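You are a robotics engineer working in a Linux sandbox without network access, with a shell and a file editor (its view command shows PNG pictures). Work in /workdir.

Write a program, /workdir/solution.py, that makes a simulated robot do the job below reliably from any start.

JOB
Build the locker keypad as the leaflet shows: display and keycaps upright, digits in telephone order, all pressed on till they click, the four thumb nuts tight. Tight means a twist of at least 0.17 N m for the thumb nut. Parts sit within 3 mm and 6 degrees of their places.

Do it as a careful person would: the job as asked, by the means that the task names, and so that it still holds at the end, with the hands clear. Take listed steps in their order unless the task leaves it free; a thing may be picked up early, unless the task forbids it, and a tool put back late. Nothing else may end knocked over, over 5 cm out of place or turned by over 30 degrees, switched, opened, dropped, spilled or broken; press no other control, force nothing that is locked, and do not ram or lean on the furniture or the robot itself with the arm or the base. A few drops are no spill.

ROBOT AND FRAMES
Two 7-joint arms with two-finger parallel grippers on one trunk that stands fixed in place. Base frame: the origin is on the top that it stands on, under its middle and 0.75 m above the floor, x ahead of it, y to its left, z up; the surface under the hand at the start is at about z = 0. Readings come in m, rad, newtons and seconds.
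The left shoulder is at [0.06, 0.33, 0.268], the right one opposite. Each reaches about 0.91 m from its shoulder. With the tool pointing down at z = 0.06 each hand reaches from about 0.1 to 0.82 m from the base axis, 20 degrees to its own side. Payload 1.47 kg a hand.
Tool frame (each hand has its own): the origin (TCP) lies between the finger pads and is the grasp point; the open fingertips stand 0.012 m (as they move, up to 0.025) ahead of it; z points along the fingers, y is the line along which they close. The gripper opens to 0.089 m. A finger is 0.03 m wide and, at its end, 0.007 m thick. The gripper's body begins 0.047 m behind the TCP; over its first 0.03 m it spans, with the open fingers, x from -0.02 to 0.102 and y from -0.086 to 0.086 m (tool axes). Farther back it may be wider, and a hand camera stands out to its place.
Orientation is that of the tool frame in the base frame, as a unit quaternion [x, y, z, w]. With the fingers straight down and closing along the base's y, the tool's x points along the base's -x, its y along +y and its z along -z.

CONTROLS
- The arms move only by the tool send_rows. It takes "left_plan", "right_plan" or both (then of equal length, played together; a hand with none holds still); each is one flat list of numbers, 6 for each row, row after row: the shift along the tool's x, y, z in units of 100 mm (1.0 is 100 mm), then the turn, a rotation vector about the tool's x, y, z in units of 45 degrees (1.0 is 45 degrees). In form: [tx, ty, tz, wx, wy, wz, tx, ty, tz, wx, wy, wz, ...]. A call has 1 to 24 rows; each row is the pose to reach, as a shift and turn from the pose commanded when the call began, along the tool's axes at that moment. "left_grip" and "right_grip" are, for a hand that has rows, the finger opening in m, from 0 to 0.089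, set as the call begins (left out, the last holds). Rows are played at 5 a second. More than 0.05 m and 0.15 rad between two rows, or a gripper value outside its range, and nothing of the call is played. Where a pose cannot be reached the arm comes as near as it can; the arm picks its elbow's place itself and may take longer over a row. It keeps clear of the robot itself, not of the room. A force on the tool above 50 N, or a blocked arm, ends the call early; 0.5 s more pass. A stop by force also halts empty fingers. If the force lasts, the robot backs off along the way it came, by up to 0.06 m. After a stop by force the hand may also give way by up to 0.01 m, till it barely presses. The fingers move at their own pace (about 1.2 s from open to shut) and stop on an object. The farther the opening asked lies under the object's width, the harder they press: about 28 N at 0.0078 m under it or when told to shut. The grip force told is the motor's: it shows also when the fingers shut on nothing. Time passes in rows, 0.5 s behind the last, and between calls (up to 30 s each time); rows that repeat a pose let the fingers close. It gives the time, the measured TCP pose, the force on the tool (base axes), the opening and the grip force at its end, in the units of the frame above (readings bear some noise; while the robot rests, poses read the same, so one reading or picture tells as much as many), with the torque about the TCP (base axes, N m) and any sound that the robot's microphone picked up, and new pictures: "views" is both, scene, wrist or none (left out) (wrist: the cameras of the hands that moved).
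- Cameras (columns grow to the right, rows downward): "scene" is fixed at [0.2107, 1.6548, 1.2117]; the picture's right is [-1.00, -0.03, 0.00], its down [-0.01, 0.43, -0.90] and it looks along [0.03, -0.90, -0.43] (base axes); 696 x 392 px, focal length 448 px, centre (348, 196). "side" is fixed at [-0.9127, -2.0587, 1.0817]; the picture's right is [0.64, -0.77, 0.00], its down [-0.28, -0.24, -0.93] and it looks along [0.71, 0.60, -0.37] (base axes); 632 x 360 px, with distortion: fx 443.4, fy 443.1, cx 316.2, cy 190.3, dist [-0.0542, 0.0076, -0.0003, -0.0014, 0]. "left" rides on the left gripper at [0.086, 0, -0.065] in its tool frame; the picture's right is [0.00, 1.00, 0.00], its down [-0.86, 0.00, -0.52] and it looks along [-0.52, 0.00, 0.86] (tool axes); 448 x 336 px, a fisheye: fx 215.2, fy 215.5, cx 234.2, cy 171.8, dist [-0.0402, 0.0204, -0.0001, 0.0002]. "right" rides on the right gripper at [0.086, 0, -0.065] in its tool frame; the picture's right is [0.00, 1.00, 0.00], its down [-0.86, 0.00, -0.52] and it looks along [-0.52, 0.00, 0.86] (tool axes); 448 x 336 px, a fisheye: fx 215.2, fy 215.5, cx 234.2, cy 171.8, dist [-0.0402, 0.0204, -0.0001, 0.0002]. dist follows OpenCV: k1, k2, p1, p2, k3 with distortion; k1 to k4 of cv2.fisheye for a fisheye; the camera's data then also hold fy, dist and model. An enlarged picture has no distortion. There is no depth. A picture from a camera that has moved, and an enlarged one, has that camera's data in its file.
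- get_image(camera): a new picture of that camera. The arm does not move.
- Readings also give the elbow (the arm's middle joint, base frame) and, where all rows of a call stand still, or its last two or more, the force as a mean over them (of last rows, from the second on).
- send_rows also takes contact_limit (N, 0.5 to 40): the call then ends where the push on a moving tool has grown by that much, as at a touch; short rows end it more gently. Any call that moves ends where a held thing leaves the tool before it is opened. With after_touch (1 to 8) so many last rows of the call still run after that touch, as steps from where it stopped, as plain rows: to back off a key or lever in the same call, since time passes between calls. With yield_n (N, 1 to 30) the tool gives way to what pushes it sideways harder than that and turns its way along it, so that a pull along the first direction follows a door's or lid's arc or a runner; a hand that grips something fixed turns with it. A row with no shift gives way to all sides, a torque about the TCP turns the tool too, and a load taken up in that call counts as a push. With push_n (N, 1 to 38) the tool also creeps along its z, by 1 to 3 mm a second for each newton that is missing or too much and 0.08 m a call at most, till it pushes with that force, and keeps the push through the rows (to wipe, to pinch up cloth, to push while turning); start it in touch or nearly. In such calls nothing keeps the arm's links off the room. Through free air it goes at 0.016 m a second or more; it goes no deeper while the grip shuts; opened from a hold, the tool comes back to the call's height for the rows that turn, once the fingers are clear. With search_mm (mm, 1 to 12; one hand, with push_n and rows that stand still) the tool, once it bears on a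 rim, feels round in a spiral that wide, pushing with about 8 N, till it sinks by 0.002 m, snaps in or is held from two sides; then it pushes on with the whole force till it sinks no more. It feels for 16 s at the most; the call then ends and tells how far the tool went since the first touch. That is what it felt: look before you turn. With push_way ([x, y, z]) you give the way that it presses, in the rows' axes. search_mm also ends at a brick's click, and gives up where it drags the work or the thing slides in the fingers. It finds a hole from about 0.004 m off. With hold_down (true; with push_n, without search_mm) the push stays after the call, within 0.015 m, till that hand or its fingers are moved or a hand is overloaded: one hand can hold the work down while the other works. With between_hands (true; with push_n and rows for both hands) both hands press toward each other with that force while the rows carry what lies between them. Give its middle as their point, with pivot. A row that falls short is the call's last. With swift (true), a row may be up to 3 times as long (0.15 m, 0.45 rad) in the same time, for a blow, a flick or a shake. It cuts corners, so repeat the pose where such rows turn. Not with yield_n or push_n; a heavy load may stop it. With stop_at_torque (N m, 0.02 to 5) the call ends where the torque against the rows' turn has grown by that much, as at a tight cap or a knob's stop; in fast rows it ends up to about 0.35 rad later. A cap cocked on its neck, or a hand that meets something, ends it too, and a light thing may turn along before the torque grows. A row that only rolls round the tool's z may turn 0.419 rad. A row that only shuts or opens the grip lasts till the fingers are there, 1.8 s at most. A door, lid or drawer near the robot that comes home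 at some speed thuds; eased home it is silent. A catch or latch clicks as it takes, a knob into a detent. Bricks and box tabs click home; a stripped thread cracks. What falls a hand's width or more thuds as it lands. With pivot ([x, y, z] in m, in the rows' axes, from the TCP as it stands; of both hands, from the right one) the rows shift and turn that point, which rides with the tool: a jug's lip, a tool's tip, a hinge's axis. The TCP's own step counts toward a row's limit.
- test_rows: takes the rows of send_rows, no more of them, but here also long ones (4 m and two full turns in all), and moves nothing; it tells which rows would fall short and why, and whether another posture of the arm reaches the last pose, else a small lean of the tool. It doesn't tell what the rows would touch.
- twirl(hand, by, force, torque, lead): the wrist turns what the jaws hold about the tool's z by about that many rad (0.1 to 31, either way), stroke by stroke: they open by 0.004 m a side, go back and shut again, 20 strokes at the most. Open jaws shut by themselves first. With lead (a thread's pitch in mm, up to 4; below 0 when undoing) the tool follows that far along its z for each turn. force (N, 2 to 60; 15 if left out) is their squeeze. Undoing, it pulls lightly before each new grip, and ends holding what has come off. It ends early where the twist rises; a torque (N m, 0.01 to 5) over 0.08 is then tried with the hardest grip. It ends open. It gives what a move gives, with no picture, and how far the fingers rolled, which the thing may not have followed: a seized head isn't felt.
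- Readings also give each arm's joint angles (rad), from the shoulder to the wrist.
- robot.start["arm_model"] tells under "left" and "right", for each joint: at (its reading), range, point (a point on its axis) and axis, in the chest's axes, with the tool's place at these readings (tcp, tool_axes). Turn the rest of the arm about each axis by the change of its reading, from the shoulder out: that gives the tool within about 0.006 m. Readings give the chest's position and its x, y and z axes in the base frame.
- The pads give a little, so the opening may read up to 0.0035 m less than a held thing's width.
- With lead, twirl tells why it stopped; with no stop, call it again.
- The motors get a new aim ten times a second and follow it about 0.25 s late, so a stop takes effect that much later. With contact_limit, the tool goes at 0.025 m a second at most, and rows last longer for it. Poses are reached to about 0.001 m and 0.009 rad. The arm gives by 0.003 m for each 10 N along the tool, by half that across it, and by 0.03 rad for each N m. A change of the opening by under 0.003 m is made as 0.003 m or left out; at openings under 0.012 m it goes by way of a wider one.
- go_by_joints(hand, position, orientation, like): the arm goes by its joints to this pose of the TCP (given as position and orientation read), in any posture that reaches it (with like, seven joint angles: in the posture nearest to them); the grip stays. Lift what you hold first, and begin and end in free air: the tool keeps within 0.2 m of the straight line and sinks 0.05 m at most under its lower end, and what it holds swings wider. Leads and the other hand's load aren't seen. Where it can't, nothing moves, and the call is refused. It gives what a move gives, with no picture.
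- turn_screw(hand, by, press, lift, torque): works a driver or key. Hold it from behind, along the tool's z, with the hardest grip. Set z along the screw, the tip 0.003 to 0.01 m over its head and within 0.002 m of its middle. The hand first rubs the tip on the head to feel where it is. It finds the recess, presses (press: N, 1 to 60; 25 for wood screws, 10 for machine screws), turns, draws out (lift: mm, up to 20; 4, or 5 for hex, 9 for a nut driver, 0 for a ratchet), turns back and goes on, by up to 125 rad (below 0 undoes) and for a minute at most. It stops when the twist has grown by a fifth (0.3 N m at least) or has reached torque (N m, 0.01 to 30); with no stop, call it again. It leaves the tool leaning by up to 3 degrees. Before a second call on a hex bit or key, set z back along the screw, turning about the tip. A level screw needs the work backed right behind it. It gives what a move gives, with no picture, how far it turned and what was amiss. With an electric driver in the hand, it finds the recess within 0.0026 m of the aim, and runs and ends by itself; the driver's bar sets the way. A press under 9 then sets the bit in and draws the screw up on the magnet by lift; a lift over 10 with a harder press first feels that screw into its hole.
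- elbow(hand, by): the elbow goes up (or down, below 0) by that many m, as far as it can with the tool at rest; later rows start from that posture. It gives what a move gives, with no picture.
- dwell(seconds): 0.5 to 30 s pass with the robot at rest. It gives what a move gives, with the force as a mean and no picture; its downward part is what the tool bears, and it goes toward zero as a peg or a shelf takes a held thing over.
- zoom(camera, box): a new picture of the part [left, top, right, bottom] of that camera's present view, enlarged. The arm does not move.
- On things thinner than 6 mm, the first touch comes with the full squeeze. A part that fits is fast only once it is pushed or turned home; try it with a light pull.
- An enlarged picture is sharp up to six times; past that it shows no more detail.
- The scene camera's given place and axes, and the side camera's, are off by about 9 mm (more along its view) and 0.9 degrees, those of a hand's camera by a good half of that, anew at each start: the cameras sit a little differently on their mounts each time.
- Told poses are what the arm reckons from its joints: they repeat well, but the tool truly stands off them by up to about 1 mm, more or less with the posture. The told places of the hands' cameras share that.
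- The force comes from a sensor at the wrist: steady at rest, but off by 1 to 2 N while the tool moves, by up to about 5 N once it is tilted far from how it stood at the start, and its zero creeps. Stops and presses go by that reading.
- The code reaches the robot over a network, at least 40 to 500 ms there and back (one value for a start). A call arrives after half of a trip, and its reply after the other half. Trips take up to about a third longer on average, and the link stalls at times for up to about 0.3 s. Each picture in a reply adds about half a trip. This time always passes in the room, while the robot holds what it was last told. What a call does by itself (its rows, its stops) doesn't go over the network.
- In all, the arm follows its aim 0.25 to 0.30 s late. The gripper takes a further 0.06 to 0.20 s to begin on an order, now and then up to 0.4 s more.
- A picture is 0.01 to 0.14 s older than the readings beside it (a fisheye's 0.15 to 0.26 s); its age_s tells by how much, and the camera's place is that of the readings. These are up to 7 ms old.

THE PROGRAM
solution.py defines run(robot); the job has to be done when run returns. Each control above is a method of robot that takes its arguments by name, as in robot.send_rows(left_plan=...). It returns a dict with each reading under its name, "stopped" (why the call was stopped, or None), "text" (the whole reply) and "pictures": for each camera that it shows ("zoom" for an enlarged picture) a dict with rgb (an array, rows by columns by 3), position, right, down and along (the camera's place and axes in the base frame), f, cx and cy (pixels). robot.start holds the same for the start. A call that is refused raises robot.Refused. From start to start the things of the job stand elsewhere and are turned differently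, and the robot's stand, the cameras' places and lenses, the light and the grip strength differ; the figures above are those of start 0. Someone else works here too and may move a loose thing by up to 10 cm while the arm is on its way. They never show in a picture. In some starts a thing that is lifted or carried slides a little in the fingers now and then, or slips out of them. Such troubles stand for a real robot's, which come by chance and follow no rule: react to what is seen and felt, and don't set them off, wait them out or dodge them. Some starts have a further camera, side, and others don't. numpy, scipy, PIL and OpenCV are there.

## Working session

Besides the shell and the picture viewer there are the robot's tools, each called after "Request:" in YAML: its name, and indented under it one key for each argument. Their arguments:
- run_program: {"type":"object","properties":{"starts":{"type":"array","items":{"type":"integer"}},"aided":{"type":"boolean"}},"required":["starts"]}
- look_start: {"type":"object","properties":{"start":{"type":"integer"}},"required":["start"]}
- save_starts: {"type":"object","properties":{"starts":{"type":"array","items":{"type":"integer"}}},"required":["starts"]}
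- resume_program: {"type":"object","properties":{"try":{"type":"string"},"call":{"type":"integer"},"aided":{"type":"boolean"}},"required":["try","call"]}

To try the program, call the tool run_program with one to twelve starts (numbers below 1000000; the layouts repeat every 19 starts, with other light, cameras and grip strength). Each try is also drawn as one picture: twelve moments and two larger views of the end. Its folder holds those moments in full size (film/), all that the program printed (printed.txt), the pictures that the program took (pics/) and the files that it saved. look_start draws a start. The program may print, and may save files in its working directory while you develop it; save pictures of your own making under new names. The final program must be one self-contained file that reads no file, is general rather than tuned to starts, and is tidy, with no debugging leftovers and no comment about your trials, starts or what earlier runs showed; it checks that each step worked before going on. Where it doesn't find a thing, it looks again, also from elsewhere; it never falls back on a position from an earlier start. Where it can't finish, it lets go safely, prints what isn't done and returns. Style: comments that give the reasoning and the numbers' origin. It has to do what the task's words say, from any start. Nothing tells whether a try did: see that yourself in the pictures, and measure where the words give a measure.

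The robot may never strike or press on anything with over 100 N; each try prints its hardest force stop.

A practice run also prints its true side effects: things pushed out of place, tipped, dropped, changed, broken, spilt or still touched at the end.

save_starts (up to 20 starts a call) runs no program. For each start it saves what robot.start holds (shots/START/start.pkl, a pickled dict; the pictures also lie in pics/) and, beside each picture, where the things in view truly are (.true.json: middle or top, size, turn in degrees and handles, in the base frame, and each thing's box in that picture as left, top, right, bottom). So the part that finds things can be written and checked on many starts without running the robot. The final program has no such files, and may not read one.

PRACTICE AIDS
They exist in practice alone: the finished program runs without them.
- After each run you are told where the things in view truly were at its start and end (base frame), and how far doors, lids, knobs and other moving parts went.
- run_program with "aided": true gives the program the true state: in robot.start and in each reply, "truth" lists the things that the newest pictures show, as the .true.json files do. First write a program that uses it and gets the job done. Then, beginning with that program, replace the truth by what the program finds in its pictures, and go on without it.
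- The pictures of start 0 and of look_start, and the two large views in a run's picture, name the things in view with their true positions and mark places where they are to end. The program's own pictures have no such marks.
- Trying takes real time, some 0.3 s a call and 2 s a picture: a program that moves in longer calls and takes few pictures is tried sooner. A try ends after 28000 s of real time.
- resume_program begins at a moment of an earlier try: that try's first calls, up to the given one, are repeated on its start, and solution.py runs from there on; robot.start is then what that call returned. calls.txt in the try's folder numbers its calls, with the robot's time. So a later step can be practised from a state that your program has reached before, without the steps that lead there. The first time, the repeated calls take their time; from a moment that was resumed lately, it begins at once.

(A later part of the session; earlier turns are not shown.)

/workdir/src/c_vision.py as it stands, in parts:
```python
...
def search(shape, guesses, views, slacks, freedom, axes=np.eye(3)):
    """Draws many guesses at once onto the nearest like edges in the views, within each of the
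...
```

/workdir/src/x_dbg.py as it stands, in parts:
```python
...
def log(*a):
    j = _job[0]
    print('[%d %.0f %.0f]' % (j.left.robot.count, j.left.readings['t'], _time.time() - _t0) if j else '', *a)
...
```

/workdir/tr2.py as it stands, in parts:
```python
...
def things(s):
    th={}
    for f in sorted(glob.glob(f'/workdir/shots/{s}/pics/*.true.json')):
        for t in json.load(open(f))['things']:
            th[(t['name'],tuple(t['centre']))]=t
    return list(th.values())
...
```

```bash
cd /workdir; cat src/g_job.py src/x_dbg.py src/x_data.py exp.py lib.py sub.py; ls; ls runs | tail -20
```

```text
# ---------------------------------------------------------------- the job

# Per part: how far above its seat it first meets something if it is off its place, how far above
# it it rests once it has slid on (mm), and the force that pushes it home (N). Cap and display
# click at about 12 and 18 N; a nut stands on the thread's start.
Fit = collections.namedtuple("Fit", "entry slid force")
FITS = {BOARD: Fit(14, 2.5, 0), DISPLAY: Fit(9, 5, 22), PLATE: Fit(15, 3, 0), NUT: Fit(11, 8, 0), CAP: Fit(7, 4, 17)}


class Job(Handling):

    def fetch(self, part, arm):
        for _ in range(6):
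            views = self.examine(arm, part)
            if part.shape is NUT:
                self.choose_stud(arm, part)
            elif part.shape in self.BIG:
                part.label = part.shape.name
            self.pick(arm, part, views)
            if self.can_fit(arm, part, arm.hold):
                return
            self.set_down(arm)
        raise Trouble(f"the {part.shape.name} could not be turned upright")

    def choose_stud(self, arm, nut):
        """Gives the nut a bare stud, and the range of yaws that the hand can swing through there."""
        taken = [part.label for part in self.fitted]
        for stud in sorted(set(STUD_PLACES) - set(taken)):
            place = self.fitted[0].pose.apply(np.r_[stud, 58] * MM)
            outward = np.arctan2(*(place - arm.shoulder)[1::-1]) + np.pi
            yaws = outward + np.arange(-160, 161, 10) * DEG
            solids = self.solids(nut)
            free = [clearance([Pose(place + up * Z, down(yaw)) for up in (0, 0.04)], hand_points(36), solids) > 1.5 * MM for yaw in yaws]
            runs = ndimage.label(free)[0]
            if runs.any() and arm.ease(Pose(place, down(0))) >= 0:
                nut.label, nut.swing = stud, yaws[runs == np.bincount(runs)[1:].argmax() + 1][[0, -1]]
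                log('stud', stud, np.degrees(nut.swing))
                return
        raise Trouble(f"the {arm.name} arm reaches no bare stud")

    def aim(self, arm):
        """Holds the part above its seat, a big one a little aside so that the housing shows,
        and measures both the seat and the part in the hand with the same camera."""
        part = arm.held
        tool = self.seat(arm, part, arm.hold) @ arm.hold.inverse()
        aside = unit(((tool @ arm.hold).p - tool.apply(CAMERA.p)) * [1, 1, 0]) * 0.05 * (part.shape in self.BIG)
        self.travel(arm, tool.shifted(aside + (0.05 if part.shape in self.BIG else 0.036) * Z))
        close = self.see_hold(arm)
        seat, held = self.seat(arm, part, arm.hold).p, part.shape.placed(arm.pose @ arm.hold)
        below = np.r_[arm.pose.apply(CAMERA.p)[:2], seat[2]]
        views = [arm.look((seat + self.fitted[0].pose.p + 2 * below) / 4, 0.14)]
        if part.shape not in self.BIG:
            views.append(arm.look((3 * seat + below) / 4, 0.06))
        self.find_keypad(views, held)
        if part.shape in (CAP, DISPLAY):
            # The board has a millimetre of play in the housing.
            board = self.has(BOARD)
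            blockers = held + [solid for other in self.fitted if other is not board for solid in other.solids()]
            pose, share = fit(BOARD, board.pose, views[1:], (4, 3, 2), ON_A_SURFACE * [0.15, 0.15, 0.2, 0.2, 0.2, 0.05], blockers=blockers)
            log('   board', ps(board.pose.inverse() @ pose), round(share, 2))
            if share > 0.5:
                board.pose = pose

    def insert(self, arm):
        """Lowers the held part onto its seat; feels for the seat if it stops short, and pushes it home."""
        part, (entry, slid, force) = arm.held, FITS[arm.held.shape]
        for _ in range(3):
            self.aim(arm)
            if not self.can_fit(arm, part, arm.hold):
                raise Trouble(f"the {part.shape.name} has slid in the fingers")
            seat = self.seat(arm, part, arm.hold)
            tool, snaps = seat @ arm.hold.inverse(), arm.snaps

            def height():
                log('   rel', ps(seat.inverse() @ arm.pose @ arm.hold), arm.read('wrist_force'), arm.snaps - snaps)
                return (seat.inverse() @ arm.pose @ arm.hold).p[2] / MM

            arm.move(Pose((*tool.p[:2], arm.pose.p[2]), tool.R), tool.shifted((entry + 10) * MM * Z), stride=0.015)
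            arm.settle(tool.shifted((entry + 4) * MM * Z))
            height()
            arm.feel(arm.pose.shifted(-(entry + 8) * MM * Z), 5, 1.2 * MM)
            if height() > slid:
                arm.play([arm.pose] * 3, push_n=8, search_mm=3)
            if height() < slid + 2:
                way = [float(v) for v in arm.pose.R.T @ -Z]
                for harder in (0, 8) if force else ():
                    if arm.snaps == snaps or not harder:
                        arm.play([arm.pose] * 8, push_n=force + harder, push_way=way)
                if height() < slid and (arm.snaps > snaps or not force):
                    self.check_grip(arm)
                    part.pose = Pose((*(arm.pose @ arm.hold).p[:2], seat.p[2]), seat.R)
                    return
            arm.play(arm.route([arm.pose.shifted(0.035 * Z)], 0.005))
        raise Trouble(f"the {part.shape.name} would not go home")

    def roll(self, arm, nut, yaw, grip, **options):
        """Sets the grip, waits three rows for the fingers, and rolls the hand to a yaw
        within the nut's free swing, by up to 23 degrees a row."""
        middle = nut.swing.mean()
        angle = middle + wrap(lean_and_yaw(arm.pose.R)[1] - middle) - yaw
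        count = int(abs(angle) / (23 * DEG)) + 1
        rows = [float(v) for k in range(-2, count + 1) for v in (0, 0, 0, 0, 0, angle * max(k, 0) / count / (45 * DEG))]
        return arm.call("send_rows", **{f"{arm.name}_plan": rows, f"{arm.name}_grip": grip}, **options)

    def tighten(self, arm, nut):
        """Runs the nut down in long strokes (some 40 rad for 5 mm of thread), then tightens it
        with the hardest grip to 0.25 N m, half as much again as it needs."""
        low, high = nut.swing
        arm.grip(0.034)
        arm.held, arm.hold = None, Pose()
        arm.settle(Pose((*nut.pose.p[:2], nut.pose.p[2] + 0.0195), down(high)))
        for _ in range(int(70 / (high - low)) + 1):
            reply = self.roll(arm, nut, low, 0.02, stop_at_torque=0.1)
            st(arm, reply, 'stroke')
            if reply["stopped"]:
                self.roll(arm, nut, nut.swing.mean(), 0.034)
                reply = arm.call("twirl", hand=arm.name, by=1.5, force=30, torque=0.25, lead=0.8)
                st(arm, reply, 'twirl')
                if "torque" in str(reply["stopped"]):
                    return
            self.roll(arm, nut, high, 0.034)
        raise Trouble("a thumb nut does not run down")

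    def install(self, shape, attempt):
        """Fits one part of this shape. A further attempt takes another part, or the other arm."""
        parts = sorted((part for part in self.loose if part.shape is shape), key=lambda part: abs(part.pose.p[0] - 0.36))
        if not parts:
            raise Trouble(f"no loose {shape.name} is to be seen")
        part = parts[attempt % len(parts)]
        on_the_left = part.pose.p[1] > (0.04 if shape is not BOARD else self.fitted[0].pose.p[1])
        arm = self.use(self.left if on_the_left != (attempt // len(parts) % 3 == 2) else self.right)
        log('=====', shape.name, arm.name, ps(part.pose))
        self.fetch(part, arm)
        self.insert(arm)
        if shape is NUT:
            self.tighten(arm, part)
        self.fitted.append(part)
        self.let_go(arm, GRIPS[shape].release * MM)
        if shape in self.BIG:
            self.check_seat(arm, part)

    def check_seat(self, arm, part):
        """Measures how the board or the plate lies in the housing."""
        views = [self.view(arm, part.pose.p, 0.19, 0.28)]
        views.append(self.view(arm, part.pose.p, 0.19, 0.28, views))
        self.find_keypad(views)
        housing = self.fitted[0]
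        if part.shape is BOARD:
            housing.pose = fit(HOUSING, housing.pose, views, (4, 2, 1.5), ON_A_SURFACE, blockers=part.solids())[0]
        part.pose, share = locate(part.shape, part.pose, views, ANYHOW * 0.4, blockers=housing.solids())
        distance, angle = gap(part.pose, self.seat(arm, part, None))
        log('seated', ps(housing.pose.inverse() @ part.pose), round(share, 2)); note(views, part.shape, part.pose, 'seated')
        if share < 0.5 or distance > 3 * MM or angle > 2 * DEG:
            self.fitted.remove(part)
            raise Trouble(f"the {part.shape.name} does not lie in its place")

    def recover(self):
        """Brings the hands clear and empty after a mishap; all is then looked at anew."""
        self.stale = True
        for arm in self.arms:
            if arm.pose.p[2] < 0.13:
                arm.play(arm.route([arm.pose.shifted(0.05 * Z)], 0.01))
            if arm.held and arm.opening > 1.5 * MM:
                if arm.held.shape in RESTS:
                    self.set_down(arm)
                else:
                    self.travel(arm, arm.origin.shifted(0.04 * Z))
                    arm.feel(arm.origin, 4, 2 * MM)
                    self.let_go(arm, GRIPS[arm.held.shape].release * MM)
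            arm.held, arm.hold = None, Pose()

    def build(self):
        for shape, count in STEPS:
            attempt = 0
            while sum(part.shape is shape for part in self.fitted) < count:
                try:
                    if self.stale:
                        self.survey()
                        log('survey', ps(self.mat), [(p.shape.name[0], (p.pose.p[:2] * 1000).round().tolist()) for p in self.loose + self.fitted[:1]])
                    self.install(shape, attempt)
                    attempt = 0
                    checkpoint(self)
                except (Trouble, self.left.robot.Refused) as trouble:
                    log("TROUBLE", trouble)
                    attempt += 1
                    self.recover()
                    if attempt > TRIES:
                        return
        for arm in self.arms:
            self.park(arm)


STEPS = [(BOARD, 1), (DISPLAY, 1), (PLATE, 1), (NUT, 4), (CAP, 12)]
TRIES = 3


import pickle as _pickle
np.set_printoptions(suppress=True, linewidth=170, precision=2)
def ps(pose):
    lean = np.degrees(swing(Z, pose.R[:, 2]))
    return '(%.2f %.2f %.2f | yaw %.2f lean %.2f %.2f)' % (*(pose.p * 1000), np.degrees(pose.yaw), lean[0], lean[1])
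def st(arm, reply, tag=''):
    extra = {k: v for k, v in reply.items() if not k.startswith(('left_', 'right_', 'chest', 'head', 'left j', 'right j', 'stopped in')) and k not in ('t', 'text', 'stopped', 'pictures', 'truth')}
    n = arm.name
    print(tag, 't', reply['t'], n, np.array(reply[n + '_position']) * 1000, 'F', reply.get(n + '_mean force', reply[n + '_wrist_force']), 'M', reply[n + '_moment'], 'open', reply[n + '_opening'], 'gf', reply[n + '_grip_force'], 'STOP ' + reply['stopped'][:90] if reply['stopped'] else '', extra or '')
_n = [0]
def overlay(view, items, tag='', scale=2):
    im = cv2.resize(view.image.astype(np.uint8)[:, :, ::-1], None, fx=scale, fy=scale, interpolation=cv2.INTER_CUBIC)
    for k, (shape, pose) in enumerate(items):
        pts = visible_edges(shape, pose, view, ())[0]
        for u in view.project(pts):
            cv2.circle(im, tuple(np.round(((u + .5) * scale - .5) * 16).astype(int)), 18, [(0, 0, 255), (255, 0, 255), (0, 255, 255)][k % 3], -1, cv2.LINE_AA, 4)
    cv2.putText(im, tag, (4, im.shape[0] - 6), 0, 0.6, (0, 255, 255), 1)
    return im
def save(view, items, tag=''):
    _n[0] += 1
    cv2.imwrite('o%03d_%s.jpg' % (_n[0], tag), overlay(view, items, tag))
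    dump(view, 'v%03d_%s.pkl' % (_n[0], tag))
def dump(view, name):
    a = view.arm
    _pickle.dump(dict(rgb=cv2.imencode('.png', view.image.astype(np.uint8))[1], f=view.f, centre=view.centre, told=(view.told.p, view.told.R), camera=(view.camera.p, view.camera.R), tool=(view.fingers[0].pose.p, view.fingers[0].pose.R), opening=view.fingers[1].low[1] * 2), open(name, 'wb'))
class FakeArm:
    def __init__(self): self.mount = None
def load(name, arm=None):
    d = _pickle.load(open(name, 'rb'))
    if d['rgb'].ndim < 3: d['rgb'] = cv2.imdecode(d['rgb'], 1)
    told, cam = Pose(*d['told']), Pose(*d['camera'])
    pic = dict(rgb=d['rgb'], f=d['f'], cx=d['centre'][0] + .5, cy=d['centre'][1] + .5, position=told.p, right=told.R[:, 0], down=told.R[:, 1], along=told.R[:, 2])
    arm = arm or FakeArm()
    if arm.mount is None: arm.mount = told.inverse() @ cam
    arm.pose, arm.opening = Pose(*d['tool']), d['opening']
    v = View(pic, arm); v.rgb = d['rgb']; v.tool = arm.pose; v.name = name.split('/')[-1]
    return v
import time as _time
_job = [None]; _t0 = _time.time()
def log(*a):
    j = _job[0]
    print('[%d %.0f %.0f]' % (j.left.robot.count, j.left.readings['t'], _time.time() - _t0) if j else '', *a)
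def hs(h):
    return '(%.1f %.1f %.1f | p %.1f r %.1f)' % (*(h.p * 1000), np.degrees(np.arctan2(h.R[0, 2], -h.R[2, 2])), np.degrees(np.arcsin(h.R[1, 2])))
def note(views, shape, pose, tag):
    for v in views:
        _n[0] += 1
        cv2.imwrite('o%03d_%s.jpg' % (_n[0], tag), overlay(v, [(shape, pose)], '%d %s' % (_n[0], tag), 1), [cv2.IMWRITE_JPEG_QUALITY, 88])
        dump(v, 'v%03d_%s_%s.pkl' % (_n[0], v.arm.name, tag))
        _pickle.dump((shape.name, pose.p, pose.R), open('p%03d.pkl' % _n[0], 'wb'))
_SH = lambda: {s.name: s for s in (HOUSING, BOARD, PLATE, DISPLAY, CAP, NUT)}
def checkpoint(job):
    def P(p): return dict(shape=p.shape.name, p=p.pose.p, R=p.pose.R, rough=p.rough, label=p.label)
    _pickle.dump(dict(mat=(job.mat.p, job.mat.R), mounts=[(a.mount.p, a.mount.R) for a in job.arms], loose=[P(p) for p in job.loose], fitted=[P(p) for p in job.fitted],
                      model=job.left.robot.start['arm_model'], lens=[a.lens for a in job.arms], count=job.left.robot.count), open('ck%d.pkl' % job.left.robot.count, 'wb'))
    import resource; log('CHECKPOINT', job.left.robot.count, len(job.fitted), 'rss', resource.getrusage(0).ru_maxrss // 1024, 'cpu', round(_time.process_time()))
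def restore(job, d):
    def Q(e):
        p = Part(_SH()[e['shape']], Pose(e['p'], e['R']), e['rough']); p.label = e['label']; return p
    job.mat = Pose(*d['mat']); job.loose = [Q(e) for e in d['loose']]; job.fitted = [Q(e) for e in d['fitted']]
    for a, m in zip(job.arms, d['mounts']): a.mount = Pose(*m)
    job.stale, job.calibrated = False, True


class Spy:
    """dev only: counts the calls"""
    def __init__(self, robot):
        self.r = robot; self.start = dict(robot.start); self.Refused = robot.Refused; self.count = 0
    def __getattr__(self, k):
        f = getattr(self.r, k)
        def g(**a):
            self.count += 1
            r = f(**a)
            if r.get('heard') and 'snap' not in str(r['heard']): log('HEARD', r['heard'])
            if k == 'test_rows' and 'short' in r['text']: log('   test:', r['text'][:160].replace('\n', ' '))
            if k == 'elbow': log('   elbow')
            return r
        return g


RESUME = None
def run(robot):
    import sys; sys.stdout = open('log.txt', 'w', buffering=1)
    robot = Spy(robot)
    d = None
    if RESUME and robot.start['t'] > 1:
        d = _pickle.load(open('/workdir/runs/' + RESUME, 'rb'))
        robot.start['arm_model'] = d['model']; robot.start['pictures'] = dict(zip(('left', 'right'), d['lens'])); robot.count = d['count']
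    job = _job[0] = Job(robot)
    if d: restore(job, d)
    try: job.build()
    except Exception:
        import traceback; traceback.print_exc(file=sys.stdout)
    log('END', len(job.fitted), _time.process_time())
    print('END', len(job.fitted), job.left.readings['t'], file=sys.__stdout__)
import glob,json,sys,time,os,pickle
exec(''.join(open(f).read() for f in sorted(glob.glob('/workdir/src/[a-w]_*.py')))+open('/workdir/src/x_dbg.py').read())
from mont import mont
RUNS=[d.split('/')[-1] for d in sorted(glob.glob('/workdir/runs/028_*'))]
def meta(run): return json.load(open(f'/workdir/runs/{run}/meta.json'))
class Run:
    def __init__(s,run):
        s.run=run; s.arms={n:FakeArm() for n in('left','right')}
        f=f'/workdir/runs/{run}/cal.pkl'
        s.cal=pickle.load(open(f,'rb')) if os.path.exists(f) else None
        for n,a in s.arms.items(): a.mount=Pose(*s.cal[n]) if s.cal else Pose()
    def load(s,f): return load(f if f[0]=='/' else f'/workdir/runs/{s.run}/'+f,s.arms['left' if '_left_' in f else 'right'])
    def views(s,pat): return [s.load(f) for f in sorted(glob.glob(f'/workdir/runs/{s.run}/v*_{pat}.pkl'))]

def pic(path, arm, opening=0.04):
    """a View from a run's pics folder"""
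    d = json.load(open(path[:-4] + '.json')); d['rgb'] = cv2.imread(path)[:, :, ::-1]
    told = Pose(d['position'], Rotation.from_matrix(np.c_[d['right'], d['down'], d['along']]).as_matrix())
    arm.pose, arm.opening = told @ CAMERA.inverse(), opening
    v = View(d, arm); v.name = path.split('/')[-1]; v.tool = arm.pose
    return v
def fake(mount=None):
    a = FakeArm(); a.mount = mount or Pose(); return a
def zooms(run): return sorted(glob.glob(f'/workdir/runs/{run}/pics/*_zoom.png'))
SH=_SH()
def sub(f,a,b,n=1):
    f='/workdir/'+f
    s=open(f).read(); assert a in s,(f,a); open(f,'w').write(s.replace(a,b) if n==0 else s.replace(a,b,n))
calL7.pkl
calR7.pkl
exp.py
exp2.py
exp3.py
g1.py
g2.py
g3.py
g4.py
g5.py
glyph_avg.pkl
glyph_poses.pkl
glyphs.pkl
lib.py
lib0.py
mk.sh
mont.py
old
pics
runs
shots
solution.py
src
start0
sub.py
t1.py
t10.py
t11.py
t12.py
t13.py
t14.py
t15.py
t16.py
t17.py
t18.py
t19.py
t2.py
t20.py
t21.py
t22.py
t23.py
t24.py
t3.py
t4.py
t5.py
t6.py
t7.py
t8.py
t9.py
tr.py
tr2.py
v
vis.py
028_start36
029_start2
029_start7
030_start0
030_start4
030_start7
031_start38
031_start42
031_start43
031_start45
031_start47
031_start50
031_start52
031_start54
033_start0
033_start1
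033_start2
033_start3
033_start4
033_start5
```

View /workdir/runs/031_start43/film.png

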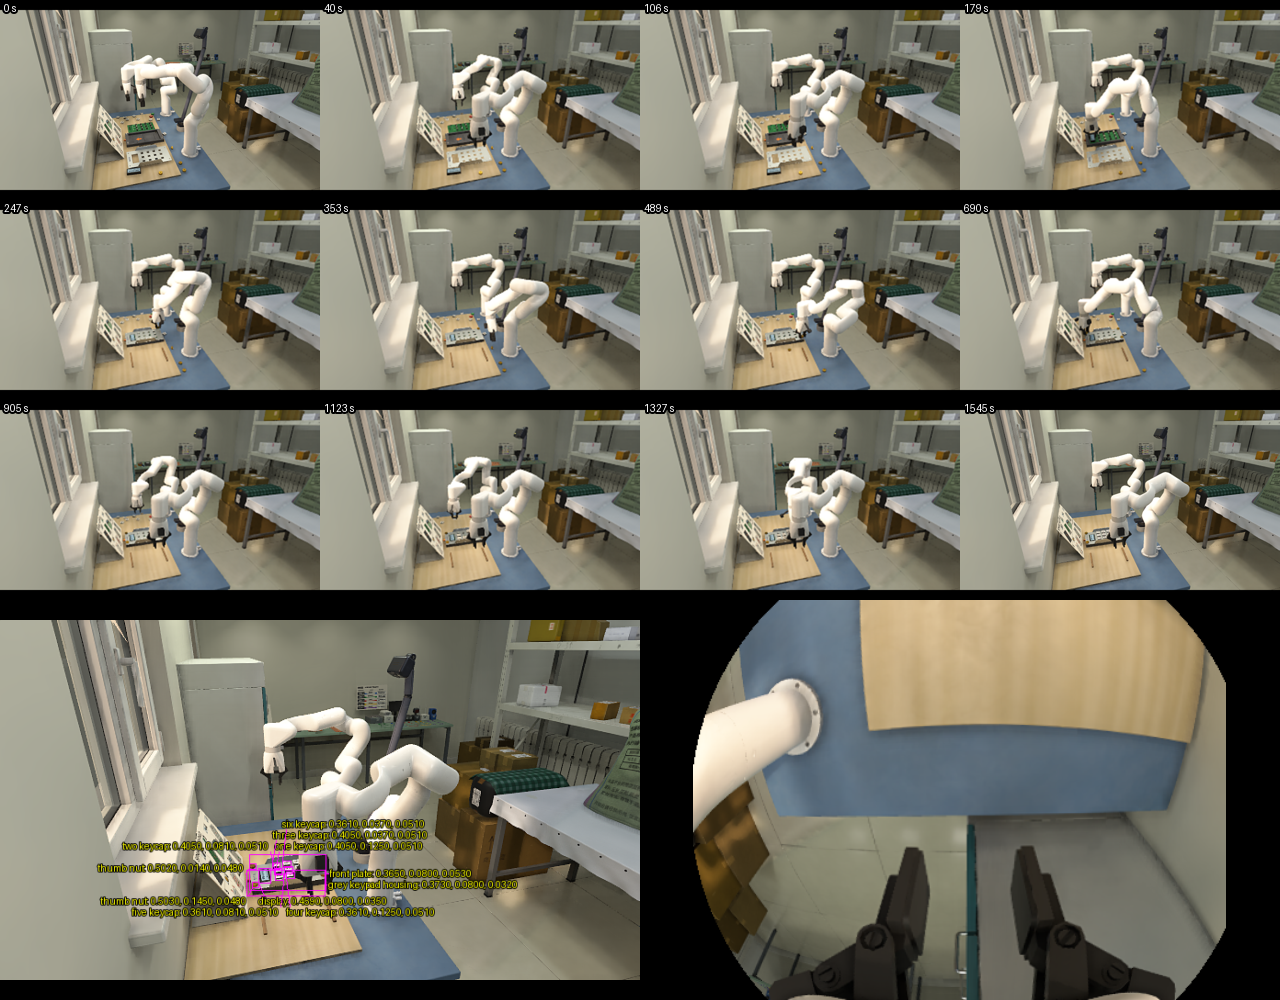

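```bash
cd /workdir; grep -v '^ *\[.*\]    \|^stroke' runs/031_start43/log.txt | head -90 | cut -c1-200; cat t20.py; cat tr2.py; cat exp3.py
```

```text
[23 29 63] find big circuit board (355.68 -113.30 17.55 | yaw 0.64 lean -0.00 0.01) 0.66
[34 50 109] find big front plate (369.62 313.00 29.41 | yaw 0.29 lean 0.00 0.00) 0.76
[48 80 168] find big housing (361.77 315.42 16.57 | yaw -179.95 lean 0.00 0.00) 0.19
[48 80 169] find big housing (361.65 80.22 9.38 | yaw -0.08 lean -0.00 -0.00) 0.72
[48 80 170] find big circuit board (359.17 -110.58 12.43 | yaw 0.00 lean 0.00 0.00) 0.68
[48 80 172] find big front plate (369.72 316.19 22.32 | yaw 0.05 lean -0.00 0.00) 0.82
[48 80 182] survey (200.28 76.58 11.99 | yaw -0.05 lean -0.04 0.00) [('c', [359.0, -111.0]), ('f', [370.0, 316.0]), ('d', [488.0, 436.0]), ('k', [560.0, -356.0]), ('k', [180.0, 47.0]), ('k', [168.0, -
[50 108 217] ===== circuit board right (359.26 -110.76 13.42 | yaw -0.01 lean 0.07 0.08)
[52 111 223] big (358.94 -110.48 13.83 | yaw 0.03 lean 0.02 0.10) 0.96
[52 111 223] grip 1.4 (354.94 -110.49 40.51 | yaw -89.97 lean -179.98 -0.10) lean 0 hold (0.0 4.0 26.7 | p 0.0 r 0.0) 0.032
[54 113 230] last look (359.19 -110.62 13.88 | yaw 0.03 lean 0.04 0.11) 0.96 0.96
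[57 119 238] gripped 0.016 [-0.34 -0.   -0.37]
[59 121 243] hold (-0.3 4.0 26.3 | p 0.0 r 0.0) -> (-0.6 3.5 26.5 | p 0.1 r 0.1) 0.89
[61 123 250] hold (-0.6 3.5 26.5 | p 0.1 r 0.1) -> (-0.8 3.1 26.6 | p 0.1 r 0.3) 0.92
[62 123 252] keypad (362.12 79.13 11.92 | yaw -0.05 lean -0.00 -0.00) 0.85
[73 142 290] keypad (362.09 79.49 11.68 | yaw -0.05 lean -0.00 0.01) 0.95
[73 142 291] seated (0.60 -0.05 14.27 | yaw -0.06 lean -0.14 0.08) 0.91
[73 142 291] CHECKPOINT 73 2 rss 233 cpu 38
[74 146 296] ===== display left (488.17 436.05 16.00 | yaw 84.76 lean 0.00 0.00)
[78 151 305] examine display (487.77 436.89 20.38 | yaw 84.80 lean -0.26 0.15) 0.89 2
[78 151 308] grip 1.5 (487.78 436.85 48.17 | yaw 174.77 lean -16.42 -179.18) lean 0 hold (0.0 0.0 27.7 | p 0.0 r 0.0) 0.056
[80 157 317] last look (487.62 436.91 20.44 | yaw 84.77 lean -0.16 0.12) 1.0 1.0
[83 162 324] gripped 0.0401 [-0.3   0.   -0.14]
[85 164 331] hold (-0.3 0.0 27.6 | p 0.0 r 0.0) -> (-0.3 -0.4 27.6 | p 0.4 r 0.1) 1.0
[87 168 342] hold (-0.3 -0.4 27.6 | p 0.4 r 0.1) -> (-1.4 0.2 27.7 | p 0.7 r -0.0) 1.0
[89 168 346] keypad (361.84 81.01 11.88 | yaw 0.09 lean 0.01 -0.00) 0.88
[96 182 378] CHECKPOINT 96 3 rss 233 cpu 43
[96 182 378] ===== front plate left (369.72 316.05 22.58 | yaw 0.06 lean -0.10 0.04)
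[98 185 384] big (369.50 316.13 22.55 | yaw -0.01 lean -0.08 0.06) 0.96
[98 185 384] grip 0.5 (369.55 399.88 50.34 | yaw 179.99 lean -0.04 -179.94) lean 0 hold (0.0 83.8 27.8 | p 0.0 r 0.0) 0.018000000000000002
[100 188 392] last look (369.70 315.93 22.62 | yaw -0.01 lean -0.05 0.06) 0.97 0.99
[103 193 400] gripped 0.0029 [ 0.14 -0.   -0.34]
[105 195 407] hold (0.1 83.8 27.4 | p 0.0 r 0.0) -> (0.2 83.1 29.0 | p -0.2 r 1.0) 0.99
[107 199 417] hold (0.2 83.1 29.0 | p -0.2 r 1.0) -> (0.2 82.4 28.8 | p -0.0 r 1.2) 0.97
[108 199 419] keypad (361.88 80.84 12.00 | yaw 0.14 lean -0.00 -0.00) 0.91
[117 216 455] keypad (361.43 80.85 12.06 | yaw 0.02 lean 0.00 0.00) 0.97
[117 216 455] seated (0.01 -0.06 29.07 | yaw 0.01 lean 0.20 0.17) 0.98
[117 216 455] CHECKPOINT 117 4 rss 233 cpu 46
[117 216 455] ===== thumb nut left (324.64 494.48 16.00 | yaw 7.69 lean 0.00 0.00)
[121 223 470] examine thumb nut (325.69 494.73 21.29 | yaw 12.94 lean -0.55 -6.04) 0.82 2
[121 223 470] stud (-137, -66) [-42.41 277.59]
[121 223 472] grip 0.2 (323.52 494.92 41.80 | yaw 76.63 lean 15.82 173.22) lean 6 hold (0.0 0.0 20.6 | p 0.0 r 0.0) 0.04
[123 228 481] last look (325.62 494.69 21.04 | yaw 12.74 lean 3.49 -4.70) 0.86 0.82
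[126 233 490] gripped 0.0249 [-0.16 -0.    0.02]
[128 235 496] hold (-0.2 0.0 20.6 | p 0.0 r 0.0) -> (1.1 -0.0 19.2 | p -1.2 r -0.0) 0.74
[131 242 515] hold (1.1 -0.0 19.2 | p -1.2 r -0.0) -> (1.3 -0.2 19.1 | p -1.3 r 0.1) 0.8
[133 242 519] keypad (361.71 81.09 11.92 | yaw 0.05 lean -0.00 -0.01) 0.96
twirl t 335.0 left [224.5  15.2  68.2] F [-0.01, 0.3, 0.19] M [-0.04, -0.01, 0.01] open 0.038 gf 0.1 STOP the twist at the wrist rose to the torque asked for {'fingers rolled': 0.838, 'strokes': 2}
[157 338 794] CHECKPOINT 157 5 rss 233 cpu 51
[157 338 794] ===== thumb nut left (175.24 256.29 16.00 | yaw 0.71 lean 0.00 0.00)
[162 344 807] examine thumb nut (174.07 255.75 11.37 | yaw 174.20 lean -2.88 -90.04) 0.51 2
[162 344 807] stud (-137, 66) [-27.97 292.03]
[163 344 821] grip 15.3 (162.70 245.50 35.23 | yaw 177.76 lean -155.94 5.52) lean 24 hold (-11.0 -0.0 26.1 | p 90.0 r 0.0) 0.033
[165 353 825] last look (174.23 255.79 11.94 | yaw 173.70 lean -3.64 -90.60) 0.83 0.78
[168 358 832] gripped 0.0239 [0.69 0.   0.12]
[170 360 838] hold (-10.3 -0.0 26.2 | p 90.0 r 0.0) -> (-10.3 0.3 26.6 | p 92.8 r 0.7) 0.88
[171 360 839] set down (401.67 241.04 51.20 | yaw 0.00 lean -0.00 0.00) lean 0 part (410.43 246.41 24.61 | yaw -130.74 lean 45.42 -80.91) drop 0
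[180 374 864] examine thumb nut (407.22 252.63 23.73 | yaw 36.30 lean -45.13 76.69) 0.46 2
[180 374 864] stud (-137, 66) [-27.97 292.03]
[181 374 870] grip 10.9 (422.50 261.65 43.14 | yaw 30.58 lean 66.65 -112.80) lean 49 hold (-3.0 0.0 26.1 | p -40.0 r 0.0) 0.04
[183 379 875] last look (407.14 252.52 24.09 | yaw 35.75 lean -44.55 76.23) 0.75 0.79
[186 384 881] gripped 0.0249 [ 0.61  0.   -0.25]
[187 386 885] TROUBLE the left arm was stopped in row 7 (left hand): the held thing left the tool; the commanded pose is now the measured one
[202 403 925] find big keypad (361.71 80.42 9.57 | yaw -0.29 lean -0.01 0.00) 0.7
[202 403 934] survey (200.52 79.94 12.00 | yaw -0.03 lean -0.06 0.00) [('k', [180.0, 48.0]), ('k', [198.0, -336.0]), ('k', [168.0, -220.0]), ('k', [560.0, -356.0]), ('k', [226.0, -282.0]), ('k', [310.
[204 420 959] ===== thumb nut left (170.64 428.70 16.00 | yaw 9.74 lean 0.00 0.00)
[209 426 971] examine thumb nut (168.74 427.72 9.53 | yaw -0.17 lean 6.05 3.00) 0.81 2
[209 426 971] stud (-137, 66) [-27.82 292.18]
[213 426 977] grip 8.4 (174.05 425.27 32.42 | yaw 130.05 lean -69.48 -150.39) lean 14 hold (0.0 -0.0 23.6 | p -10.0 r 0.0) 0.04
[215 432 984] last look (168.68 427.68 9.52 | yaw -1.06 lean 4.77 2.00) 0.77 0.73
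[218 437 993] gripped 0.0239 [ 0.33  0.   -0.33]
[220 439 1000] hold (0.3 -0.0 23.3 | p -10.0 r 0.0) -> (0.2 -0.8 22.8 | p -12.4 r 0.1) 0.66
[221 439 1001] set down (433.26 472.72 44.65 | yaw -120.00 lean 147.22 -85.00) lean 10 part (430.72 469.83 22.21 | yaw 60.01 lean 2.12 -1.10) drop 0
[232 457 1036] examine thumb nut (431.70 470.21 21.34 | yaw 13.06 lean 5.90 -2.28) 0.84 2
[232 457 1036] stud (-137, 66) [-27.82 292.18]
[232 457 1036] grip 0.3 (430.88 468.09 41.84 | yaw -15.33 lean -161.99 62.63) lean 6 hold (0.0 0.0 20.6 | p 0.0 r 0.0) 0.04
[234 461 1042] last look (431.63 470.08 21.38 | yaw 13.08 lean 5.62 -3.36) 0.86 0.71
[237 466 1049] gripped 0.0256 [ 0.31  0.   -0.15]
[239 468 1055] hold (0.3 0.0 20.5 | p 0.0 r 0.0) -> (0.9 -0.9 19.9 | p -1.5 r 0.1) 0.84
[242 474 1071] hold (0.9 -0.9 19.9 | p -1.5 r 0.1) -> (1.7 -0.4 20.2 | p -1.5 r 0.2) 0.72
[244 474 1075] keypad (361.46 81.34 11.97 | yaw -0.35 lean -0.00 -0.01) 0.94
twirl t 551.7 left [228.2 147.   68.4] F [0.43, 0.03, -0.28] M [-0.01, 0.07, -0.01] open 0.0376 gf 0.0  {'fingers rolled': 1.501, 'strokes': 2}
twirl t 588.0 left [227.9 147.   66.6] F [0.27, 0.01, 0.29] M [0.0, 0.02, -0.01] open 0.0369 gf 0.0 STOP the twist at the wrist rose to the torque asked for {'fingers rolled': 0.82, 'strokes': 2}
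[272 591 1404] CHECKPOINT 272 6 rss 233 cpu 81
[272 591 1404] ===== thumb nut left (348.60 247.40 16.00 | yaw 10.56 lean 0.00 0.00)
[277 597 1417] examine thumb nut (348.93 247.20 22.21 | yaw -3.58 lean -0.91 0.83) 0.8 2
[277 597 1417] stud (137, -66) [-15.74 134.26]
[277 597 1417] grip 0.2 (349.17 247.56 42.83 | yaw 56.42 lean 148.95 -98.88) lean 1 hold (0.0 0.0 20.6 | p 0.0 r 0.0) 0.04
[279 600 1424] last look (349.13 247.69 21.27 | yaw -4.08 lean -4.45 0.97) 0.86 0.84
[282 605 1433] gripped 0.0253 [ 0.18 -0.    0.09]
from lib import *
class R:
    def __init__(s,k): s.start=pickle.load(open(f'shots/{k}/start.pkl','rb'))
    def test_rows(s,**a): return {'text':'ok'}
b=Bench(R(14)); 
for yc in (-0.07,-0.02,0.08,0.18):
    b.mat=flat(0.201,yc,0.012)
    arm=b.right
    goal = Pose(b.mat.apply((0.14, arm.side * 0.46, 0.27)), down(arm.side * 90 * DEG))
    pts,sol=b.load(arm),b.solids()
    print(yc,clearance([arm.pose],pts,sol),clearance([goal],pts,sol),clearance(arm.route([goal],0.015),pts,sol),[arm.ease(p) for p in arm.route([goal])][::4], b.way(arm,goal) is not None)
import json,sys,glob,pickle
short={'one':'1','two':'2','three':'3','four':'4','five':'5','six':'6','seven':'7','eight':'8','nine':'9','zero':'0'}
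def things(s):
    th={}
    for f in sorted(glob.glob(f'/workdir/shots/{s}/pics/*.true.json')):
        for t in json.load(open(f))['things']:
            th[(t['name'],tuple(t['centre']))]=t
    return list(th.values())
if __name__=='__main__':
  for s in (map(int,sys.argv[1:]) if len(sys.argv)>1 else range(19)):
    out=[]
    for t in things(s):
        n=t['name']; n=short.get(n.split()[0],{'grey':'HOUS','green':'PCB' if 'board' in n else 'OK','front':'PLATE','display':'DISP','thumb':'nut'}.get(n.split()[0],n.split()[0]))
        c=[round(1000*v) for v in t['centre']]
        out.append('%s(%d,%d,%d%s%s)'%(n,*c,' y%d'%t['yaw'] if n in('HOUS','PCB','PLATE','DISP') else '',' T%d'%t['tilt'] if t['tilt'] else ''))
    print(s,' '.join(out))

def run(robot):
    import sys, os, json; sys.stdout = open('log.txt', 'w', buffering=1)
    k = int(os.getcwd().split('start')[1]) % 19
    readings = dict(robot.start)
    arm = Arm(robot, 'left', readings)
    arm.move(Pose(arm.pose.p, down(90 * DEG)))
    arm.move(Pose((0.42, 0.40, 0.25), down(150 * DEG)))
    arm.call('elbow', hand='left', by=0.15)
    print(arm.read('joint angles'), arm.read('elbow'))
    z = {0: 0.03, 1: 0.03, 2: 0.1, 3: 0.17, 4: 0.26, 5: 0.03}[k]
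    yaws = {0: (180, 90), 1: (30, 270), 5: (330, 135)}.get(k, (180, 60))
    out = []
    for yaw, lr, lt in itertools.product(yaws, (-20, 0, 15, 30, 45, 60), (0, 30, -30, 55)):
        if np.hypot(lr, lt) > 72: continue
        # a positive lr takes the wrist outward (+x)
        R = turn(lr * DEG * Y + lt * DEG * X) @ down(yaw * DEG)
        for name, rs in (('in', np.arange(0.36, 0.05, -0.015)), ('out', np.arange(0.4, 0.84, 0.03))):
            if name == 'out' and (lt not in (0, 30) or yaw != yaws[0]): continue
            first = Pose((0.06 + rs[0], 0.33, z), R)
            lead = arm.route([first], 0.3, 1.0) if False else arm.route([first])
            lead = [lead[round(i)] for i in np.linspace(0, len(lead) - 1, 4)[1:-1]]
            poses = lead + [Pose((0.06 + r, 0.33, z), R) for r in rs]
            t = _time.time()
            text = robot.test_rows(left_plan=arm.rows(poses[:24]))['text']
            print(json.dumps([z, yaw, lr, lt, name, round(_time.time() - t, 1), text]))
```

```bash
cd /workdir; cat > t25.py <<'E'
from tr2 import *
import numpy as np
for s in range(19):
    out=[]
    th=things(s)
    yc=[t for t in th if 'housing' in t['name']][0]['centre'][1]
    for t in th:
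        c=np.array(t['centre'])
        if 'nut' in t['name'] or 'cap' in t['name'] or 'display' in t['name']:
            l,r=np.hypot(c[0]-.06,c[1]-.33),np.hypot(c[0]-.06,c[1]+.33)
            if min(l,r)<0.19: out.append('%s(%d,%d T%d) L%d R%d'%(t['name'].split()[-1][:3],c[0]*1000,c[1]*1000,t['tilt'],l*1000,r*1000))
    print(s,yc,len(th),' | '.join(out))
E
python3 t25.py; grep -h 'find big' runs/03[01]*/log.txt | awk '{print $6,$7,$NF}' | sed 's/(.* / /' | sort | awk '{k=$1; a[k]=a[k]" "$NF} END{for(k in a) print k,a[k]}'; grep -h 'TROUBLE' runs/031*/log.txt | cut -d']' -f2 | cut -c1-70 | sort | uniq -c | sort -rn
```

```text
0 -0.008 16 nut(183,449 T180) L171 R788 | key(210,-435 T0) L779 R183
1 0.18 16 nut(161,454 T0) L159 R790 | key(176,-272 T0) L613 R129 | key(204,-223 T0) L571 R179
2 0.08 16 nut(190,301 T35) L133 R644 | nut(184,361 T0) L127 R702 | key(171,-187 T0) L528 R181
3 0.08 16 nut(176,303 T0) L119 R643 | nut(179,251 T0) L142 R593 | key(206,-279 T0) L626 R154
4 0.18 16 nut(164,270 T0) L120 R608 | nut(178,415 T0) L145 R754 | key(171,-179 T0) L520 R187
5 0.08 16 nut(177,255 T90) L138 R596 | nut(169,427 T0) L145 R764 | key(168,-220 T0) L560 R154
6 -0.07 16 key(202,-262 T0) L608 R157 | key(191,-361 T39) L703 R134
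7 -0.02 16 nut(162,221 T0) L149 R560 | nut(175,354 T0) L117 R693 | key(179,-377 T0) L716 R127 | key(207,-440 T0) L783 R183 | key(207,-320 T0) L666 R147
8 0.215 16 nut(173,477 T0) L185 R814 | key(196,-286 T0) L630 R142
9 0.08 16 nut(166,224 T0) L149 R564 | nut(181,271 T0) L134 R613 | key(174,-367 T0) L706 R119 | key(206,-231 T0) L579 R176
10 -0.02 16 nut(215,392 T0) L166 R738 | nut(172,181 T0) L186 R523 | key(231,-336 T0) L687 R171
11 0.08 16 nut(210,431 T0) L180 R775 | key(184,-208 T20) L552 R173 | key(205,-274 T0) L621 R155
12 0.18 16 nut(177,360 T0) L120 R699 | nut(184,453 T0) L174 R792
13 -0.02 16 nut(162,410 T0) L129 R746 | key(179,-387 T0) L726 R131 | key(242,-375 T0) L728 R187
14 -0.02 16 nut(202,369 T0) L147 R713 | key(177,-419 T90) L758 R147 | key(215,-319 T0) L667 R155 | key(181,-368 T28) L708 R126
15 -0.07 16 nut(190,316 T34) L130 R658 | nut(166,226 T0) L148 R566 | nut(171,377 T0) L120 R715 | key(242,-362 T0) L715 R184 | key(170,-438 T0) L775 R154 | key(190,-277 T37) L620 R140
16 0.18 16 nut(167,446 T0) L157 R783 | key(169,-264 T0) L603 R127
17 0.08 16 nut(207,433 T0) L179 R777 | key(190,-311 T36) L654 R131
18 0.18 16 nut(187,397 T0) L143 R738
front  0.47 0.67 0.68 0.73 0.76 0.76 0.77 0.77 0.78 0.78 0.81 0.82 0.82 0.82 0.82 0.84 0.86 0.88
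circuit  0.46 0.46 0.46 0.48 0.48 0.48 0.51 0.51 0.51 0.66 0.66 0.67 0.68 0.68 0.69 0.69 0.69 0.69 0.69 0.69 0.69 0.7 0.73
keypad  0.53 0.53 0.53 0.66 0.66 0.69 0.69 0.7 0.7 0.7 0.7 0.71 0.73 0.74 0.74 0.74 0.76 0.76 0.77 0.81
housing  0.19 0.19 0.2 0.2 0.21 0.21 0.22 0.23 0.67 0.68 0.72 0.73 0.75 0.75 0.8 0.82
      9  TROUBLE the right arm has no free way
      4  TROUBLE the thumb nut cannot be gripped where it lies
      4  TROUBLE the left arm has no free way
      4  TROUBLE the left arm fell short of its aim
      3  TROUBLE a finger met something on its way to the thumb nut
      1  TROUBLE the thumb nut has slid in the fingers
      1  TROUBLE the left arm was stopped in row 7 (left hand): the held thing
      1  TROUBLE the keycap is not rightly in the fingers
      1  TROUBLE the keycap has slid in the fingers
      1  TROUBLE the display is not rightly in the fingers
      1  TROUBLE the display has slid in the fingers
```

```bash
cd /workdir; head -c 1500 runs/033_start0/log.txt; echo; cat > t26.py <<'E'
import json,re,numpy as np
rs=np.arange(0.36,0.05,-0.015)
for k in (0,1,5,2):
    T={}
    for l in open(f'runs/033_start{k}/log.txt'):
        if not l.startswith('[0.') or '"' not in l: continue
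        z,yaw,lr,lt,name,t,text=json.loads(l)
        if name!='in': continue
        m=re.search(r'[Rr]ows? (\d+)',text) if 'short' in text else None
        r=None if not m else int(m.group(1))-3
        T[yaw,lr,lt]='ok' if r is None else 'x' if r<=0 else '%d'%round(1000*rs[r-1])
    for yaw in sorted({a for a,_,_ in T}):
        print('z',z,'yaw',yaw,' | '.join('lt%d: '%lt+' '.join(T.get((yaw,lr,lt),'-') for lr in (-20,0,15,30,45,60)) for lt in (0,30,-30,55)))
E
python3 t26.py
```

```text
[0.059, -0.372, -0.222, 2.339, -0.089, 1.171, -0.634] [0.002, 0.3449, 0.56]
[0.03, 180, -20, 0, "in", 1.3, "left hand would fall short: row 9, 10, 11, 12, 13, 14, 15, 16, 17, 18, 19, 20, 21, 22, 23 (row 9: the arm would meet the robot's body; short by 0.011 m and 0.0 rad; no clear posture reaches the last pose from here)"]
[0.03, 180, -20, 0, "out", 1.4, "left hand would fall short: row 17 (row 17: the arm is stretched; short by 0.016 m and 0.0 rad; no clear posture reaches the last pose from here; it does with the tool turned by [0.0, -0.524, 0.0] rad about the base axes)"]
[0.03, 180, -20, 30, "in", 1.4, "left hand would fall short: row 14, 15, 16, 17, 18, 19, 20, 21, 22, 23 (row 14: joint 4 at its end (1 is at the shoulder); short by 0.013 m and 0.0 rad; no clear posture reaches the last pose from here)"]
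[0.03, 180, -20, 30, "out", 1.3, "left hand would fall short: row 17 (row 17: the arm is stretched; short by 0.03 m and 0.0 rad; no clear posture reaches the last pose from here)"]
[0.03, 180, -20, -30, "in", 1.1, "left hand would fall short: row 14, 15, 16, 17, 18, 19, 20, 21, 22, 23 (row 14: joint 4 at its end (1 is at the shoulder); short by 0.006 m and 0.0 rad; no clear posture reaches the last pose from here)"]
[0.03, 180, -20, 55, "in", 1.3, "left hand would fall short: row 18, 19, 20, 21, 22, 23 (row 18: the arm would meet the robot's body; short by 0.007 m and 0.0 rad; no clear posture reaches the last pose from here)"]
[0.03, 180, 0, 0, "in", 1.1, "left hand woul
z 0.03 yaw 90 lt0: 285 180 150 135 135 120 | lt30: 210 165 150 135 135 120 | lt-30: 210 165 150 135 135 120 | lt55: 180 150 150 135 135 -
z 0.03 yaw 180 lt0: 285 180 120 90 90 90 | lt30: 210 120 105 90 90 75 | lt-30: 210 120 105 90 90 75 | lt55: 150 105 90 90 90 -
z 0.03 yaw 30 lt0: 225 180 135 120 120 105 | lt30: 210 135 120 120 105 105 | lt-30: 210 180 150 120 120 120 | lt55: 150 135 120 120 105 -
z 0.03 yaw 270 lt0: 195 180 150 135 135 120 | lt30: 225 165 150 135 135 120 | lt-30: 210 165 150 135 135 120 | lt55: 180 150 150 135 135 -
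z 0.03 yaw 135 lt0: 285 180 135 135 120 120 | lt30: 210 135 120 135 135 120 | lt-30: 210 150 135 135 120 120 | lt55: 150 120 120 120 135 -
z 0.03 yaw 330 lt0: 195 195 150 120 120 105 | lt30: 330 180 150 120 120 120 | lt-30: 210 135 120 120 105 105 | lt55: x 150 120 90 105 -
z 0.1 yaw 60 lt0: 255 150 135 135 120 120 | lt30: 180 150 135 120 120 105 | lt-30: 210 135 135 135 120 120 | lt55: 165 150 135 120 120 -
z 0.1 yaw 180 lt0: 255 150 105 75 75 75 | lt30: 150 120 105 105 105 105 | lt-30: 210 120 105 105 105 105 | lt55: 120 105 105 120 120 -
```

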